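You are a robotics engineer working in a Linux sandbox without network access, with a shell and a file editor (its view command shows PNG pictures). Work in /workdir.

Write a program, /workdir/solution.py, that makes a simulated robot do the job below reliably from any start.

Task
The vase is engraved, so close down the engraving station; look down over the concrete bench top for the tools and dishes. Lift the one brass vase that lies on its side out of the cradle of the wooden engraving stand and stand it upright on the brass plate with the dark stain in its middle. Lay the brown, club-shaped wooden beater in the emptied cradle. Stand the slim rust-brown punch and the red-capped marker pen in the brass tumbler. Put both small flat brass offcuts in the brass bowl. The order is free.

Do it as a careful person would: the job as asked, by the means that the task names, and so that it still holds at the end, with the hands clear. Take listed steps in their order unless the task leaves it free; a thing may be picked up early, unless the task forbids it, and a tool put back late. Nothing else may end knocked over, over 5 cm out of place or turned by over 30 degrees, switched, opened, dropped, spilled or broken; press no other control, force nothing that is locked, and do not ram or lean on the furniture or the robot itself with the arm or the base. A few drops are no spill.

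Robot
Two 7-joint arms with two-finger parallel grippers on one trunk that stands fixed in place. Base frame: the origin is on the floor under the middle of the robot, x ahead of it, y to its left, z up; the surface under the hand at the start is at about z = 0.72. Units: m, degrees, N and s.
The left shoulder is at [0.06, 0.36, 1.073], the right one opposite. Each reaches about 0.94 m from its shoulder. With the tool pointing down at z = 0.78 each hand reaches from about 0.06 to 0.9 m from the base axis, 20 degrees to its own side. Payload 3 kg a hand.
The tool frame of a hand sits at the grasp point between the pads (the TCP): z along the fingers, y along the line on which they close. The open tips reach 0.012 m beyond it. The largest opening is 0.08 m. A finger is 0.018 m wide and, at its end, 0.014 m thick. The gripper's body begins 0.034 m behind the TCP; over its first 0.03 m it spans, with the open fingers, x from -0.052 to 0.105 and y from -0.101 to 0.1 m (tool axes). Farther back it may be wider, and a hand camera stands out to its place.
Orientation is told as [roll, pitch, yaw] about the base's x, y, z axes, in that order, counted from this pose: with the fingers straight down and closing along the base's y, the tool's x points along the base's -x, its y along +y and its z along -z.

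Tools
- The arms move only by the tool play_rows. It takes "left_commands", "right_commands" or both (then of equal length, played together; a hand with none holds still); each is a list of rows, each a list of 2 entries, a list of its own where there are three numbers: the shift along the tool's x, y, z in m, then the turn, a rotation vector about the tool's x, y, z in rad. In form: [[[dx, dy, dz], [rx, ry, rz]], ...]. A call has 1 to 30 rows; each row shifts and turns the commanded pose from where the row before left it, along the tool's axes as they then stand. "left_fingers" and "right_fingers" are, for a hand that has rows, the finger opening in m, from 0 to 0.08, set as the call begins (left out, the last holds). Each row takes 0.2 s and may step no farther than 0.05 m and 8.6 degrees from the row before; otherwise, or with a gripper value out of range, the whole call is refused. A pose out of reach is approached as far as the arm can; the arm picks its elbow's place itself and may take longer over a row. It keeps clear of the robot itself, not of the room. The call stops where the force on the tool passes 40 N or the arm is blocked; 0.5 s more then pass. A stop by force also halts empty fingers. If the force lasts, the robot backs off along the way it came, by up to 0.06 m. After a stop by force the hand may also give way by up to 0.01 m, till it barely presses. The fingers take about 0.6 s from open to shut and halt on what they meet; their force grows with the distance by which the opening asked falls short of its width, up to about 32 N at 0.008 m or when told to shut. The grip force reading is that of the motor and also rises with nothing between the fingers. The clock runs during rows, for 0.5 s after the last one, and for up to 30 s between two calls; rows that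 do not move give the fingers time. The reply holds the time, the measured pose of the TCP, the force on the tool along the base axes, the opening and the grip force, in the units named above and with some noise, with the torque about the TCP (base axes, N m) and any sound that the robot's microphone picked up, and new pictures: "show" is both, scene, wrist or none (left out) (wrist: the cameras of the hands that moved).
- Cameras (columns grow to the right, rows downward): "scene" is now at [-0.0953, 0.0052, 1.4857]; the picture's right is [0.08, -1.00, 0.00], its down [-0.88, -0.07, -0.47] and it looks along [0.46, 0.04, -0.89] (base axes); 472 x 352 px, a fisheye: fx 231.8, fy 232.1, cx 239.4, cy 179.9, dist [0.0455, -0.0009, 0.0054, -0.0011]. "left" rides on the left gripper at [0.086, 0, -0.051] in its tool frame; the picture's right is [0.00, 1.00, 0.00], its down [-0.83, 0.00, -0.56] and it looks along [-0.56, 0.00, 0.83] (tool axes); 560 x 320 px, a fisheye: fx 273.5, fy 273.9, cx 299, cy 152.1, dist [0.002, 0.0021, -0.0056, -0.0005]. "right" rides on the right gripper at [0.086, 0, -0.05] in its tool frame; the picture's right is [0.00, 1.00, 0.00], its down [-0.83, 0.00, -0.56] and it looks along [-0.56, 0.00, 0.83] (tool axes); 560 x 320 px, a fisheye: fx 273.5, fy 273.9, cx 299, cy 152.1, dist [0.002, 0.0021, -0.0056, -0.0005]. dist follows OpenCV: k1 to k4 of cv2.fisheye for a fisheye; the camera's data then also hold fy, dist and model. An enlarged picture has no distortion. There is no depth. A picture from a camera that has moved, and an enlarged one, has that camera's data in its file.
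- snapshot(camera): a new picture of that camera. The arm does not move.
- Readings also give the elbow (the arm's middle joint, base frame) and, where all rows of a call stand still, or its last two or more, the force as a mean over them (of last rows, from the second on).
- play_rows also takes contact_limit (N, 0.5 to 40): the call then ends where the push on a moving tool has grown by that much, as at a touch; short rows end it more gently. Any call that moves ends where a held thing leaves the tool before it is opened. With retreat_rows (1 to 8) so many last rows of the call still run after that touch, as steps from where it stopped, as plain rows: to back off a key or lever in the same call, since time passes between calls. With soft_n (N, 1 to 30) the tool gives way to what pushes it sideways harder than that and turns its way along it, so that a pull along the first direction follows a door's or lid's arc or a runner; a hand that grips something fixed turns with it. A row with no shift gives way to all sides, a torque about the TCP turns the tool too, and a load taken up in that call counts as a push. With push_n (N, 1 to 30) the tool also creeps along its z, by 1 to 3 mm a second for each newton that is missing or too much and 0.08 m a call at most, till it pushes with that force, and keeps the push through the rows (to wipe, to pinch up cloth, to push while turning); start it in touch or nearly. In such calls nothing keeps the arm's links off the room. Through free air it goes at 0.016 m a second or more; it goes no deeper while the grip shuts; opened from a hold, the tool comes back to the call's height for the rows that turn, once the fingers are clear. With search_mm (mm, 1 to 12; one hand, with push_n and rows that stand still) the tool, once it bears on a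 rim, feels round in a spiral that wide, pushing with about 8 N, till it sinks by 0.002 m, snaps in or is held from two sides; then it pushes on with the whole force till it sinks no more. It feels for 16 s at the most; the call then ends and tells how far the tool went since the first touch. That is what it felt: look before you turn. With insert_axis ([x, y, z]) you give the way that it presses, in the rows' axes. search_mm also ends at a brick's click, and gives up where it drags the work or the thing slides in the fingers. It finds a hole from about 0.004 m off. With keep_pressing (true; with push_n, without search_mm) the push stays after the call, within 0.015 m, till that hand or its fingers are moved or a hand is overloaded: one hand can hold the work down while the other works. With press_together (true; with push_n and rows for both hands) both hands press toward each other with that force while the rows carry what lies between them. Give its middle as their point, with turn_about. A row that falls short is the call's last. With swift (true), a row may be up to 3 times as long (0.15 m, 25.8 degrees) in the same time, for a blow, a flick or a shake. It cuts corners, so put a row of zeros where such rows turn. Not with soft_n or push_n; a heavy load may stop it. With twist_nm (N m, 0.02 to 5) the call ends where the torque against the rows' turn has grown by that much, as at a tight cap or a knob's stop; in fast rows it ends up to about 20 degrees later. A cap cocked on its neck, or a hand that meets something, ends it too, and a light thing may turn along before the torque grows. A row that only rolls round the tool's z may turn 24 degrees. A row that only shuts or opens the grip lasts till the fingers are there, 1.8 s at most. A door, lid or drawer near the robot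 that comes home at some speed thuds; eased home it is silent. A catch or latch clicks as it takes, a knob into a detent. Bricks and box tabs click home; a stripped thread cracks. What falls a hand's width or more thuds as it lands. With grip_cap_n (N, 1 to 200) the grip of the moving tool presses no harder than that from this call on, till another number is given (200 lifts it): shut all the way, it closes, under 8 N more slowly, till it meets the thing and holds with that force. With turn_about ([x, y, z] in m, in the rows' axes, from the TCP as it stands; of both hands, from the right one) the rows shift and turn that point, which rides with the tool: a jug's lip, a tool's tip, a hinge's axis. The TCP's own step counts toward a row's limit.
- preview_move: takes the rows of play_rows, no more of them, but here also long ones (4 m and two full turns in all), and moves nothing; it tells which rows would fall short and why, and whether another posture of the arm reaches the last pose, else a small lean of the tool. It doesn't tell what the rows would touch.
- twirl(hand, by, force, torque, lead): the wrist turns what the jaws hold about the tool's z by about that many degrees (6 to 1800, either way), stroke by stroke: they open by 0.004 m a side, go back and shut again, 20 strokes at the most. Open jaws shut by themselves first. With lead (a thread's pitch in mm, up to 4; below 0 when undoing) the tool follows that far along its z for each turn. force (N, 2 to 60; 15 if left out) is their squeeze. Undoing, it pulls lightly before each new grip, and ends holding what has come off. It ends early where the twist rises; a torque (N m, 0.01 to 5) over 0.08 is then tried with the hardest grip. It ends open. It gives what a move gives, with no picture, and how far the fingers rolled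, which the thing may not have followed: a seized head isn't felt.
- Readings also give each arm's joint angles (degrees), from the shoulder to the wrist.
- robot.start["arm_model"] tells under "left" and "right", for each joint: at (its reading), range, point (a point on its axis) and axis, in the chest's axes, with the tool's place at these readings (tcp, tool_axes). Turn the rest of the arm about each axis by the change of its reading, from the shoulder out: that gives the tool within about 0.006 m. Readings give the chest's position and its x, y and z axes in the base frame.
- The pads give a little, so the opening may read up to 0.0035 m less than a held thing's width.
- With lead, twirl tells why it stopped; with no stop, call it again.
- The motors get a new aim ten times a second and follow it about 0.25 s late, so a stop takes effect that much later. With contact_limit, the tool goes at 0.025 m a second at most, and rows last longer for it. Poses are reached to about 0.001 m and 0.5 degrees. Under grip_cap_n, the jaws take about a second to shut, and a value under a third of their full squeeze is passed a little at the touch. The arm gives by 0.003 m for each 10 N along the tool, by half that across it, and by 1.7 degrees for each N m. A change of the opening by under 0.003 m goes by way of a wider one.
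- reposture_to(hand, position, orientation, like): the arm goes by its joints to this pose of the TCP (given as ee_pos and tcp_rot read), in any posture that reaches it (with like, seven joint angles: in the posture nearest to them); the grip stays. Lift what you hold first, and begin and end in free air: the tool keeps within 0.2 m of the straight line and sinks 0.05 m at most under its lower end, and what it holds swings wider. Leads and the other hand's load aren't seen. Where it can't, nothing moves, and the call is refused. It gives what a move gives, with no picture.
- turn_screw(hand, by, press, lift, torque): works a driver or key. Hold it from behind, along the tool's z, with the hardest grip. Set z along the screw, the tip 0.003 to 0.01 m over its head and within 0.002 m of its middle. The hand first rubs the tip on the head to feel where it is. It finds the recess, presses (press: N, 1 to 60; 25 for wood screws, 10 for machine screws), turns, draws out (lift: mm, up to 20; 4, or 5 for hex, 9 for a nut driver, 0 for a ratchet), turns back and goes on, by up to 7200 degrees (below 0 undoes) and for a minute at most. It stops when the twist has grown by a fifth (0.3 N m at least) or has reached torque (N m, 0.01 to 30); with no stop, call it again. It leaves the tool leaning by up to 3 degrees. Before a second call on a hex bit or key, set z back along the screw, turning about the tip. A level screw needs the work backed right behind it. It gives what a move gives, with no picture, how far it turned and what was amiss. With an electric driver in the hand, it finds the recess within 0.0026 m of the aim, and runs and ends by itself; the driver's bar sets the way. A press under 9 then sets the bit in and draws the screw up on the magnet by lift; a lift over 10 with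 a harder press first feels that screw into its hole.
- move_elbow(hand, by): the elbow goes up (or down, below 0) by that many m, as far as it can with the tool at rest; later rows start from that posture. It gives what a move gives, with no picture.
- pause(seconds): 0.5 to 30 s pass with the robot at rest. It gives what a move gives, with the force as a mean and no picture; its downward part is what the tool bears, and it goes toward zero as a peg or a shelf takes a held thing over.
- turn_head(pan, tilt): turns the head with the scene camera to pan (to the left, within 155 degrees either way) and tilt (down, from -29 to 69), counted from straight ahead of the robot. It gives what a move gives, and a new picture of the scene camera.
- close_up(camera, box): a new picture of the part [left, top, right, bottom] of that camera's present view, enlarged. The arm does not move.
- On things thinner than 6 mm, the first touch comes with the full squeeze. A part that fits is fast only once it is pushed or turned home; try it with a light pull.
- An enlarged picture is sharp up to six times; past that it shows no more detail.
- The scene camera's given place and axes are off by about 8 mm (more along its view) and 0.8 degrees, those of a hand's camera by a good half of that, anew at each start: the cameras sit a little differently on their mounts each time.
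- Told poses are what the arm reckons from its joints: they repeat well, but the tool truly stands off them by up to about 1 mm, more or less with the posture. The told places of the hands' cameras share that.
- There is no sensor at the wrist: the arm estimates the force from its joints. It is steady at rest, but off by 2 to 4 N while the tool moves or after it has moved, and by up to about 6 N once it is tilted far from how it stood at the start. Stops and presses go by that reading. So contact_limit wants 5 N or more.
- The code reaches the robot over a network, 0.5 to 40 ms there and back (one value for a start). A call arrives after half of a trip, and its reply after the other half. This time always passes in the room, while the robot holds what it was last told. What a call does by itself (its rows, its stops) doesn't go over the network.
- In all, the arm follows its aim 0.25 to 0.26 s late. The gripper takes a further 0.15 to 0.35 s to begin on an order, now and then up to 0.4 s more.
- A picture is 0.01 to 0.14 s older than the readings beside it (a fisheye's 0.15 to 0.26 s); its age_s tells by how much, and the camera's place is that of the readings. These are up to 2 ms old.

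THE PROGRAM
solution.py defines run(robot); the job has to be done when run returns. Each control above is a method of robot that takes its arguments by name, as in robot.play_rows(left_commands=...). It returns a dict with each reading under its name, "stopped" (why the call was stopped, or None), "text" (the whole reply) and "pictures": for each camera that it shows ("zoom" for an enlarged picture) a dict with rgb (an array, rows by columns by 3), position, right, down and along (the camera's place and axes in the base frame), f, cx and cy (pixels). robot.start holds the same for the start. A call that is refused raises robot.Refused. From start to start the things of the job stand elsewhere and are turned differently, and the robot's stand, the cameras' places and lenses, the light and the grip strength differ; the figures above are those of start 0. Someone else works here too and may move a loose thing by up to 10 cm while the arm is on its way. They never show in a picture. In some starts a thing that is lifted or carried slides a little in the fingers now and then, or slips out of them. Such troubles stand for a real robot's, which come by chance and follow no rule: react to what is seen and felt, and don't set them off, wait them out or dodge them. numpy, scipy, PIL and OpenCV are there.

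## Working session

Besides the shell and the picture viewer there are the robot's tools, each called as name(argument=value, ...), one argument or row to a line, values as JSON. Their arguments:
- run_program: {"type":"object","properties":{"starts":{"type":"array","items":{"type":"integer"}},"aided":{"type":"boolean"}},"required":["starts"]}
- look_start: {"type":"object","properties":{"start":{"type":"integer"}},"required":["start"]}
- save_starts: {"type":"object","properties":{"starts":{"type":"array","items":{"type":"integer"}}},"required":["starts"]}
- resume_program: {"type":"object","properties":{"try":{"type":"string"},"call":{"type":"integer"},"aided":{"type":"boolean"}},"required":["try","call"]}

Start 0 reads:
t: 0.0
left_ee_pos: [0.5477, 0.3444, 1.2689]
left_tcp_rot: [-0.1, -0.1, 0.1]
left_force: [0.0, 0.0, 0.0]
left_wrist_torque: [0.0, 0.0, 0.0]
left_width: 0.0799
left_grip_force: 0.1
left_joint angles: [4.9, -12.1, -2.7, 103.0, -0.5, 89.0, 2.4]
left_elbow: [0.075, 0.3631, 1.3991]
right_ee_pos: [0.47, -0.1203, 1.3191]
right_tcp_rot: [0.0, 0.0, 0.0]
right_force: [0.0, 0.0, 0.0]
right_wrist_torque: [0.0, 0.0, 0.0]
right_width: 0.0799
right_grip_force: 0.0
right_joint angles: [21.2, -12.1, 7.7, 95.2, 1.6, 96.7, 28.9]
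right_elbow: [0.0689, -0.3448, 1.3989]
chest position: [-0.0002, -0.0001, 1.0729]
chest axes: [[1.0, -0.0002, 0.0], [0.0002, 1.0, 0.0], [0.0, 0.0, 1.0]]
head pan, tilt: [4.4, 62.2]
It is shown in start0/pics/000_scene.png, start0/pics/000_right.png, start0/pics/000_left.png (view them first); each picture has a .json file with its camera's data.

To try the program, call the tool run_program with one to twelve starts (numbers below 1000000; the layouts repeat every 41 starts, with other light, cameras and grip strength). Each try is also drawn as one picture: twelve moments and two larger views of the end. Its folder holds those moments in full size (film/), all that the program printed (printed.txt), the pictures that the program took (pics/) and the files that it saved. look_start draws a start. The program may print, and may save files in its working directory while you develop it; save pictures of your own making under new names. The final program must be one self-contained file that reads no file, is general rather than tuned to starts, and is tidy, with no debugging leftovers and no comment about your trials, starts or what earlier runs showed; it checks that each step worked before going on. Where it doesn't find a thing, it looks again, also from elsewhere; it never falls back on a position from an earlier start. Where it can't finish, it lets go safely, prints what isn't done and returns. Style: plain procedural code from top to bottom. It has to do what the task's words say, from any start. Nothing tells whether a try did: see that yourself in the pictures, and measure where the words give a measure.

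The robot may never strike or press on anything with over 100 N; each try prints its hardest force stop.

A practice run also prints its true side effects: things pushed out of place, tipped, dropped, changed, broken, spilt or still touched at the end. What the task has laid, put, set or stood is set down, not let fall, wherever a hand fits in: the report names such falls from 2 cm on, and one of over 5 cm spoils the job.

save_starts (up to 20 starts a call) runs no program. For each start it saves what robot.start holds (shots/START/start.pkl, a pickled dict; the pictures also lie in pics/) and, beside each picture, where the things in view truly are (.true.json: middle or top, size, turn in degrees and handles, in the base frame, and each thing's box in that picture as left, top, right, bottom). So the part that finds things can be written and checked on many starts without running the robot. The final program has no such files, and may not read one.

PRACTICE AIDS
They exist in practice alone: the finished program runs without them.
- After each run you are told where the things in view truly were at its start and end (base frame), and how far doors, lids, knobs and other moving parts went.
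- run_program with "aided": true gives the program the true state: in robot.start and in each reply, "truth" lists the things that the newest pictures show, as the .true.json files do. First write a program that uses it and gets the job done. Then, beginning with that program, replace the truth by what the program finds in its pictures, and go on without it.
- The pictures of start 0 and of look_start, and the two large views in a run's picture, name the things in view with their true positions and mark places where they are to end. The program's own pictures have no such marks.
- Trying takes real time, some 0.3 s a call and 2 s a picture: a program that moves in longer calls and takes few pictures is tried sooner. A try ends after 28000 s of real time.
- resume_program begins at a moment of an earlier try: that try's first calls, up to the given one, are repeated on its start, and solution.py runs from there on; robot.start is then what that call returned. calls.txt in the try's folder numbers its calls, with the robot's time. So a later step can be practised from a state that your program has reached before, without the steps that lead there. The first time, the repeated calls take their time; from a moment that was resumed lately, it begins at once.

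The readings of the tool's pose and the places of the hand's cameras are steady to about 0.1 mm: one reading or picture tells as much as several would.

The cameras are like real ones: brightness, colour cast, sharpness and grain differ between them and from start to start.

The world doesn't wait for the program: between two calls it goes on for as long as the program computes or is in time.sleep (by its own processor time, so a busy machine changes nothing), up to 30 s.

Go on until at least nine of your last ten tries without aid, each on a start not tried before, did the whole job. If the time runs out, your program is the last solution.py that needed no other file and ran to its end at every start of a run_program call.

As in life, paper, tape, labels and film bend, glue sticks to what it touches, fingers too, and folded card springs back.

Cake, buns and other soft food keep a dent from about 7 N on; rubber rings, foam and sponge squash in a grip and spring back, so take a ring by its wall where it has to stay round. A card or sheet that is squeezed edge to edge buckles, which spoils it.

```bash
cd /workdir; ls -laR . | head -50; cat start0/pics/*.json; nproc; free -g; python3 -c "import cv2, scipy, numpy; print(cv2.__version__, scipy.__version__, numpy.__version__)"; pip list 2>/dev/null
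```

```text
.:
total 16
drwxr-xr-x  4 agent agent 4096 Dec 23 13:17 .
drwxr-xr-x 22 root  root  4096 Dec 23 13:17 ..
drwxr-xr-x  2 agent agent 4096 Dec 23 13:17 pics
drwxr-xr-x  3 agent agent 4096 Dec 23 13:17 start0

./pics:
total 8
drwxr-xr-x 2 agent agent 4096 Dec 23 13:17 .
drwxr-xr-x 4 agent agent 4096 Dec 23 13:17 ..

./start0:
total 12
drwxr-xr-x 3 agent agent 4096 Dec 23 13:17 .
drwxr-xr-x 4 agent agent 4096 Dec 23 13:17 ..
drwxr-xr-x 2 agent agent 4096 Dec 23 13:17 pics

./start0/pics:
total 812
drwxr-xr-x 2 agent agent   4096 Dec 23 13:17 .
drwxr-xr-x 3 agent agent   4096 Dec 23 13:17 ..
-rw-r--r-- 1 agent agent    270 Jan  1  1970 000_left.json
-rw-r--r-- 1 agent agent 287272 Jan  1  1970 000_left.png
-rw-r--r-- 1 agent agent    269 Jan  1  1970 000_right.json
-rw-r--r-- 1 agent agent 276403 Jan  1  1970 000_right.png
-rw-r--r-- 1 agent agent    275 Jan  1  1970 000_scene.json
-rw-r--r-- 1 agent agent 238052 Jan  1  1970 000_scene.png
{"position": [0.4617, 0.3434, 1.3205], "right": [-0.0023, 1.0, -0.0005], "down": [0.826, 0.0021, 0.5637], "along": [0.5637, 0.0008, -0.826], "f": 273.5, "cx": 299.0, "cy": 152.1, "fy": 273.9, "dist": [0.002, 0.0021, -0.0056, -0.0005], "model": "fisheye", "age_s": 0.241}{"position": [0.3835, -0.1192, 1.3696], "right": [0.0, 1.0, 0.0014], "down": [0.8266, -0.0008, 0.5627], "along": [0.5627, 0.0012, -0.8266], "f": 273.5, "cx": 299.0, "cy": 152.1, "fy": 273.9, "dist": [0.002, 0.0021, -0.0056, -0.0005], "model": "fisheye", "age_s": 0.212}{"position": [-0.0953, 0.0052, 1.4857], "right": [0.0761, -0.9971, 0.0], "down": [-0.8824, -0.0674, -0.4656], "along": [0.4643, 0.0354, -0.885], "f": 231.8, "cx": 239.4, "cy": 179.9, "fy": 232.1, "dist": [0.0455, -0.0009, 0.0054, -0.0011], "model": "fisheye", "age_s": 0.198}2
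               total        used        free      shared  buff/cache   available
Mem:               3           0           3           0           0           3
Swap:              0           0           0
4.12.0 1.16.1 2.3.5
```

View /workdir/start0/pics/000_scene.png

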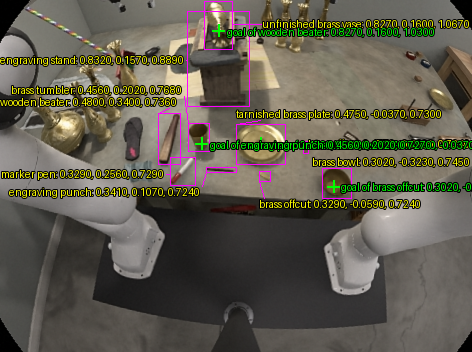

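View /workdir/start0/pics/000_right.png

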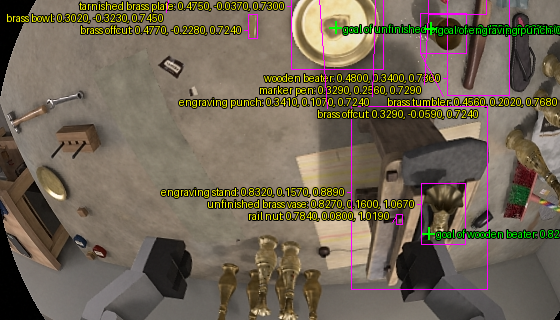

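View /workdir/start0/pics/000_left.png

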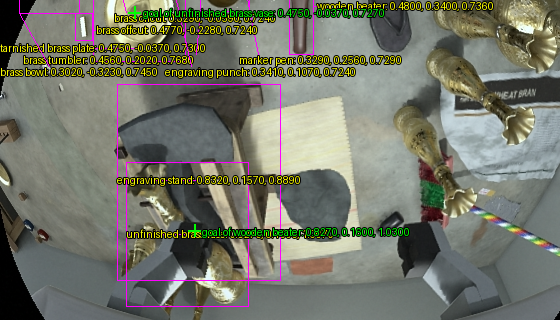

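save_starts(
  starts=[0,1,2,3,4,5,6,7,8,9,10,11,12,13,14,15,16,17,18,19],
)

```text
shots/0: start.pkl, pics/000_scene.true.json, pics/000_right.true.json, pics/000_left.true.json
shots/1: start.pkl, pics/000_scene.true.json, pics/000_right.true.json, pics/000_left.true.json
shots/2: start.pkl, pics/000_scene.true.json, pics/000_right.true.json, pics/000_left.true.json
shots/3: start.pkl, pics/000_scene.true.json, pics/000_right.true.json, pics/000_left.true.json
shots/4: start.pkl, pics/000_scene.true.json, pics/000_right.true.json, pics/000_left.true.json
shots/5: start.pkl, pics/000_scene.true.json, pics/000_right.true.json, pics/000_left.true.json
shots/6: start.pkl, pics/000_scene.true.json, pics/000_right.true.json, pics/000_left.true.json
shots/7: start.pkl, pics/000_scene.true.json, pics/000_right.true.json, pics/000_left.true.json
shots/8: start.pkl, pics/000_scene.true.json, pics/000_right.true.json, pics/000_left.true.json
shots/9: start.pkl, pics/000_scene.true.json, pics/000_right.true.json, pics/000_left.true.json
shots/10: start.pkl, pics/000_scene.true.json, pics/000_right.true.json, pics/000_left.true.json
shots/11: start.pkl, pics/000_scene.true.json, pics/000_right.true.json, pics/000_left.true.json
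shots/12: start.pkl, pics/000_scene.true.json, pics/000_right.true.json, pics/000_left.true.json
shots/13: start.pkl, pics/000_scene.true.json, pics/000_right.true.json, pics/000_left.true.json
shots/14: start.pkl, pics/000_scene.true.json, pics/000_right.true.json, pics/000_left.true.json
shots/15: start.pkl, pics/000_scene.true.json, pics/000_right.true.json, pics/000_left.true.json
shots/16: start.pkl, pics/000_scene.true.json, pics/000_right.true.json, pics/000_left.true.json
shots/17: start.pkl, pics/000_scene.true.json, pics/000_right.true.json, pics/000_left.true.json
shots/18: start.pkl, pics/000_scene.true.json, pics/000_right.true.json, pics/000_left.true.json
shots/19: start.pkl, pics/000_scene.true.json, pics/000_right.true.json, pics/000_left.true.json
```

look_start(
  start=1,
)

```text
t: 0.0
left_ee_pos: [0.5489, 0.424, 1.3133]
left_tcp_rot: [0.0, 0.0, 0.0]
left_force: [0.0, 0.0, 0.0]
left_wrist_torque: [0.0, 0.0, 0.0]
left_width: 0.08
left_grip_force: 0.0
left_joint angles: [-5.4, -9.1, -1.8, 93.0, -0.3, 96.0, -7.2]
left_elbow: [0.0911, 0.366, 1.3981]
right_ee_pos: [0.4814, -0.0567, 1.3056]
right_tcp_rot: [0.0, 0.0, 0.1]
right_force: [0.0, 0.0, 0.0]
right_wrist_torque: [0.0, 0.0, 0.0]
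right_width: 0.08
right_grip_force: 0.1
right_joint angles: [30.1, -4.7, 5.3, 89.3, 0.4, 95.4, 35.3]
right_elbow: [0.105, -0.325, 1.395]
chest position: [0.0, -0.0, 1.0729]
chest axes: [[1.0, 0.0, 0.0], [0.0, 1.0, 0.0], [0.0, 0.0, 1.0]]
head pan, tilt: [22.3, 54.4]
pictures: runs/002_start1/pics/000_scene.png, runs/002_start1/pics/000_right.png, runs/002_start1/pics/000_left.png
```

```bash
cd /workdir; ls -R shots/0 runs; cat shots/0/pics/000_scene.true.json; echo; cat shots/0/pics/000_left.true.json; python3 -c "
import pickle
s=pickle.load(open('shots/0/start.pkl','rb'))
for k,v in s.items():
    if k=='pictures':
        for c,p in v.items(): print(c,{a:(b.shape if hasattr(b,'shape') and b.ndim>1 else b) for a,b in p.items()})
    else: print(k,repr(v))
"
```

```text
runs:
002_start1

runs/002_start1:
pics

runs/002_start1/pics:
000_left.json
000_left.png
000_right.json
000_right.png
000_scene.json
000_scene.png

shots/0:
pics
start.pkl

shots/0/pics:
000_left.json
000_left.png
000_left.true.json
000_right.json
000_right.png
000_right.true.json
000_scene.json
000_scene.png
000_scene.true.json
{"time_s": 0.0, "things": [{"name": "unfinished brass vase", "centre": [0.827, 0.16, 1.067], "size": [0.082, 0.082, 0.302], "yaw": -77.0, "tilt": 91, "foot_top_z": [1.012, 1.121], "box": [204, 1, 232, 49]}, {"name": "tarnished brass plate", "centre": [0.475, -0.037, 0.73], "size": [0.2, 0.195, 0.02], "yaw": 80.0, "tilt": 0, "foot_top_z": [0.72, 0.74], "box": [236, 124, 285, 164]}, {"name": "wooden beater", "centre": [0.48, 0.34, 0.736], "size": [0.25, 0.037, 0.032], "yaw": 0.0, "tilt": 0, "foot_top_z": [0.72, 0.752], "box": [158, 113, 180, 164]}, {"name": "stand cradle", "top": [0.827, 0.16, 1.03], "size": [0.07, 0.3], "yaw": -77.0}, {"name": "marker pen", "centre": [0.329, 0.256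, 0.729], "size": [0.135, 0.02, 0.018], "yaw": 152.0, "tilt": 0, "foot_top_z": [0.72, 0.738], "box": [170, 157, 195, 185]}, {"name": "brass tumbler", "centre": [0.456, 0.202, 0.768], "size": [0.074, 0.074, 0.095], "yaw": 91.0, "tilt": 0, "foot_top_z": [0.72, 0.815], "box": [188, 123, 209, 151]}, {"name": "engraving stand", "centre": [0.832, 0.157, 0.889], "size": [0.253, 0.459, 0.335], "yaw": -90.0, "tilt": 1, "foot_top_z": [0.719, 1.059], "box": [187, 11, 249, 106]}, {"name": "engraving punch", "centre": [0.341, 0.107, 0.724], "size": [0.01, 0.01, 0.115], "yaw": -91.0, "tilt": 89, "foot_top_z": [0.719, 0.73], "box": [206, 167, 236, 172]}, {"name": "brass offcut", "centre": [0.329, -0.059, 0.724], "size": [0.045, 0.016, 0.008], "yaw": 61.0, "tilt": 0, "foot_top_z": [0.72, 0.728], "box": [259, 171, 270, 181]}, {"name": "brass bowl", "centre": [0.302, -0.323, 0.745], "size": [0.114, 0.114, 0.05], "yaw": -10.0, "tilt": 0, "foot_top_z": [0.72, 0.77], "box": [322, 168, 351, 198]}, {"name": "brass offcut", "centre": [0.477, -0.228, 0.724], "size": [0.055, 0.016, 0.008], "yaw": 175.0, "tilt": 0, "foot_top_z": [0.72, 0.728], "box": [303, 141, 308, 153]}, {"name": "rail nut", "centre": [0.784, 0.08, 1.019], "handles": [[0.784, 0.079, 1.019]], "moves": "turns", "axis": [0.18, -0.98, 0.0], "pivot": [0.784, 0.082, 1.019], "now": 0.0, "shut_open": [0.0, 1440.0]}]}
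{"time_s": 0.0, "things": [{"name": "unfinished brass vase", "centre": [0.827, 0.16, 1.067], "size": [0.082, 0.082, 0.302], "yaw": -77.0, "tilt": 91, "foot_top_z": [1.012, 1.121], "box": [126, 162, 248, 306]}, {"name": "tarnished brass plate", "centre": [0.475, -0.037, 0.73], "size": [0.2, 0.195, 0.02], "yaw": 80.0, "tilt": 0, "foot_top_z": [0.72, 0.74], "box": [93, -42, 185, 61]}, {"name": "wooden beater", "centre": [0.48, 0.34, 0.736], "size": [0.25, 0.037, 0.032], "yaw": 0.0, "tilt": 0, "foot_top_z": [0.72, 0.752], "box": [289, -63, 313, 54]}, {"name": "stand cradle", "top": [0.827, 0.16, 1.03], "size": [0.07, 0.3], "yaw": -77.0}, {"name": "marker pen", "centre": [0.329, 0.256, 0.729], "size": [0.135, 0.02, 0.018], "yaw": 152.0, "tilt": 0, "foot_top_z": [0.72, 0.738], "box": [239, -99, 278, -42]}, {"name": "brass tumbler", "centre": [0.456, 0.202, 0.768], "size": [0.074, 0.074, 0.095], "yaw": 91.0, "tilt": 0, "foot_top_z": [0.72, 0.815], "box": [200, -34, 249, 11]}, {"name": "engraving stand", "centre": [0.832, 0.157, 0.889], "size": [0.253, 0.459, 0.335], "yaw": -90.0, "tilt": 1, "foot_top_z": [0.719, 1.059], "box": [117, 84, 280, 280]}, {"name": "engraving punch", "centre": [0.341, 0.107, 0.724], "size": [0.01, 0.01, 0.115], "yaw": -91.0, "tilt": 89, "foot_top_z": [0.719, 0.73], "box": [165, -63, 217, -48]}, {"name": "brass offcut", "centre": [0.329, -0.059, 0.724], "size": [0.045, 0.016, 0.008], "yaw": 61.0, "tilt": 0, "foot_top_z": [0.72, 0.728], "box": [114, -56, 139, -33]}, {"name": "brass bowl", "centre": [0.302, -0.323, 0.745], "size": [0.114, 0.114, 0.05], "yaw": -10.0, "tilt": 0, "foot_top_z": [0.72, 0.77], "box": [19, -62, 79, 13]}, {"name": "brass offcut", "centre": [0.477, -0.228, 0.724], "size": [0.055, 0.016, 0.008], "yaw": 175.0, "tilt": 0, "foot_top_z":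 [0.72, 0.728], "box": [75, 13, 92, 40]}, {"name": "rail nut", "centre": [0.784, 0.08, 1.019], "handles": [[0.784, 0.079, 1.019]], "moves": "turns", "axis": [0.18, -0.98, 0.0], "pivot": [0.784, 0.082, 1.019], "now": 0.0, "shut_open": [0.0, 1440.0]}]}stopped None
text 't: 0.0\nleft_ee_pos: [0.5477, 0.3444, 1.2689]\nleft_tcp_rot: [-0.1, -0.1, 0.1]\nleft_force: [0.0, 0.0, 0.0]\nleft_wrist_torque: [0.0, 0.0, 0.0]\nleft_width: 0.0799\nleft_grip_force: 0.1\nleft_joint angles: [4.9, -12.1, -2.7, 103.0, -0.5, 89.0, 2.4]\nleft_elbow: [0.075, 0.3631, 1.3991]\nright_ee_pos: [0.47, -0.1203, 1.3191]\nright_tcp_rot: [0.0, 0.0, 0.0]\nright_force: [0.0, 0.0, 0.0]\nright_wrist_torque: [0.0, 0.0, 0.0]\nright_width: 0.0799\nright_grip_force: 0.0\nright_joint angles: [21.2, -12.1, 7.7, 95.2, 1.6, 96.7, 28.9]\nright_elbow: [0.0689, -0.3448, 1.3989]\nchest position: [-0.0002, -0.0001, 1.0729]\nchest axes: [[1.0, -0.0002, 0.0], [0.0002, 1.0, 0.0], [0.0, 0.0, 1.0]]\nhead pan, tilt: [4.4, 62.2]'
t 0.0
left_ee_pos [0.5477, 0.3444, 1.2689]
left_tcp_rot [-0.1, -0.1, 0.1]
left_force [0.0, 0.0, 0.0]
left_wrist_torque [0.0, 0.0, 0.0]
left_width 0.0799
left_grip_force 0.1
left_joint angles [4.9, -12.1, -2.7, 103.0, -0.5, 89.0, 2.4]
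left_elbow [0.075, 0.3631, 1.3991]
right_ee_pos [0.47, -0.1203, 1.3191]
right_tcp_rot [0.0, 0.0, 0.0]
right_force [0.0, 0.0, 0.0]
right_wrist_torque [0.0, 0.0, 0.0]
right_width 0.0799
right_grip_force 0.0
right_joint angles [21.2, -12.1, 7.7, 95.2, 1.6, 96.7, 28.9]
right_elbow [0.0689, -0.3448, 1.3989]
chest position [-0.0002, -0.0001, 1.0729]
chest axes [[1.0, -0.0002, 0.0], [0.0002, 1.0, 0.0], [0.0, 0.0, 1.0]]
head pan, tilt [4.4, 62.2]
scene {'position': array([-0.0953,  0.0052,  1.4857]), 'right': array([ 0.0761, -0.9971,  0.    ]), 'down': array([-0.8824, -0.0674, -0.4656]), 'along': array([ 0.4643,  0.0354, -0.885 ]), 'f': 231.8, 'cx': 239.4, 'cy': 179.9, 'fy': 232.1, 'dist': array([ 0.0455, -0.0009,  0.0054, -0.0011]), 'model': 'fisheye', 'age_s': 0.198, 'rgb': (352, 472, 3)}
right {'position': array([ 0.3835, -0.1192,  1.3696]), 'right': array([0.    , 1.    , 0.0014]), 'down': array([ 8.266e-01, -8.000e-04,  5.627e-01]), 'along': array([ 0.5627,  0.0012, -0.8266]), 'f': 273.5, 'cx': 299.0, 'cy': 152.1, 'fy': 273.9, 'dist': array([ 0.002 ,  0.0021, -0.0056, -0.0005]), 'model': 'fisheye', 'age_s': 0.212, 'rgb': (320, 560, 3)}
left {'position': array([0.4617, 0.3434, 1.3205]), 'right': array([-2.3e-03,  1.0e+00, -5.0e-04]), 'down': array([0.826 , 0.0021, 0.5637]), 'along': array([ 5.637e-01,  8.000e-04, -8.260e-01]), 'f': 273.5, 'cx': 299.0, 'cy': 152.1, 'fy': 273.9, 'dist': array([ 0.002 ,  0.0021, -0.0056, -0.0005]), 'model': 'fisheye', 'age_s': 0.241, 'rgb': (320, 560, 3)}
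arm_model {'left': {'at': [4.92, -12.12, -2.72, 102.97, -0.47, 89.05, 2.39], 'range': [[-164.0, 164.0], [-99.0, 99.0], [-164.0, 164.0], [6.0, 174.0], [-164.0, 164.0], [-33.0, 179.0], [-209.0, 119.0]], 'point': [[0.06, 0.36, 0.0], [0.06, 0.36, 0.0], [-0.0061, 0.3657, 0.309], [0.0745, 0.3627, 0.3263], [0.4595, 0.3483, 0.4029], [0.4595, 0.3483, 0.4029], [0.5475, 0.3446, 0.296]], 'axis': [[0.0, 0.0, -1.0], [0.0857, 0.9963, 0.0], [0.2091, -0.018, -0.9777], [0.0393, 0.9992, -0.01], [-0.9991, 0.0395, 0.0152], [0.0394, 0.9992, -0.0018], [-0.0014, 0.0018, 1.0]], 'slides': [False, False, False, False, False, False, False], 'tcp': [0.5477, 0.3445, 0.196], 'tool_axes': [[-1.0, -0.0023, -0.0014], [-0.0023, 1.0, -0.0018], [0.0014, -0.0018, -1.0]]}, 'right': {'at': [21.17, -12.09, 7.75, 95.25, 1.62, 96.73, 28.93], 'range': [[-164.0, 164.0], [-99.0, 99.0], [-164.0, 164.0], [6.0, 174.0], [-164.0, 164.0], [-33.0, 179.0], [-209.0, 119.0]], 'point': [[0.06, -0.36, 0.0], [0.06, -0.36, 0.0], [-0.0017, -0.3839, 0.309], [0.0688, -0.3447, 0.3261], [0.3929, -0.1628, 0.4531], [0.3929, -0.1628, 0.4531], [0.47, -0.1202, 0.3461]], 'axis': [[0.0, 0.0, 1.0], [-0.3611, 0.9325, 0.0], [-0.1954, -0.0757, 0.9778], [-0.4807, 0.8764, -0.0282], [0.8691, 0.4805, 0.1173], [-0.4838, 0.8752, -0.0002], [0.0002, -0.0002, -1.0]], 'slides': [False, False, False, False, False, False, False], 'tcp': [0.47, -0.1202, 0.2461], 'tool_axes': [[-1.0, 0.0, -0.0002], [0.0, 1.0, -0.0002], [0.0002, -0.0002, -1.0]]}}
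```

View /workdir/runs/002_start1/pics/000_scene.png

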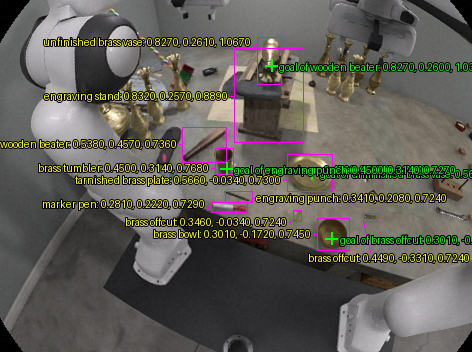

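save_starts(
  starts=[20,21,22,23,24,25,26,27,28,29,30,31,32,33,34,35,36,37,38,39],
)

```text
shots/20: start.pkl, pics/000_scene.true.json, pics/000_right.true.json, pics/000_left.true.json
shots/21: start.pkl, pics/000_scene.true.json, pics/000_right.true.json, pics/000_left.true.json
shots/22: start.pkl, pics/000_scene.true.json, pics/000_right.true.json, pics/000_left.true.json
shots/23: start.pkl, pics/000_scene.true.json, pics/000_right.true.json, pics/000_left.true.json
shots/24: start.pkl, pics/000_scene.true.json, pics/000_right.true.json, pics/000_left.true.json
shots/25: start.pkl, pics/000_scene.true.json, pics/000_right.true.json, pics/000_left.true.json
shots/26: start.pkl, pics/000_scene.true.json, pics/000_right.true.json, pics/000_left.true.json
shots/27: start.pkl, pics/000_scene.true.json, pics/000_right.true.json, pics/000_left.true.json
shots/28: start.pkl, pics/000_scene.true.json, pics/000_right.true.json, pics/000_left.true.json
shots/29: start.pkl, pics/000_scene.true.json, pics/000_right.true.json, pics/000_left.true.json
shots/30: start.pkl, pics/000_scene.true.json, pics/000_right.true.json, pics/000_left.true.json
shots/31: start.pkl, pics/000_scene.true.json, pics/000_right.true.json, pics/000_left.true.json
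shots/32: start.pkl, pics/000_scene.true.json, pics/000_right.true.json, pics/000_left.true.json
shots/33: start.pkl, pics/000_scene.true.json, pics/000_right.true.json, pics/000_left.true.json
shots/34: start.pkl, pics/000_scene.true.json, pics/000_right.true.json, pics/000_left.true.json
shots/35: start.pkl, pics/000_scene.true.json, pics/000_right.true.json, pics/000_left.true.json
shots/36: start.pkl, pics/000_scene.true.json, pics/000_right.true.json, pics/000_left.true.json
shots/37: start.pkl, pics/000_scene.true.json, pics/000_right.true.json, pics/000_left.true.json
shots/38: start.pkl, pics/000_scene.true.json, pics/000_right.true.json, pics/000_left.true.json
shots/39: start.pkl, pics/000_scene.true.json, pics/000_right.true.json, pics/000_left.true.json
```

save_starts(
  starts=[40,41,42,43,82,83],
)

```text
shots/40: start.pkl, pics/000_scene.true.json, pics/000_right.true.json, pics/000_left.true.json
shots/41: start.pkl, pics/000_scene.true.json, pics/000_right.true.json, pics/000_left.true.json
shots/42: start.pkl, pics/000_scene.true.json, pics/000_right.true.json, pics/000_left.true.json
shots/43: start.pkl, pics/000_scene.true.json, pics/000_right.true.json, pics/000_left.true.json
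shots/82: start.pkl, pics/000_scene.true.json, pics/000_right.true.json, pics/000_left.true.json
shots/83: start.pkl, pics/000_scene.true.json, pics/000_right.true.json, pics/000_left.true.json
```

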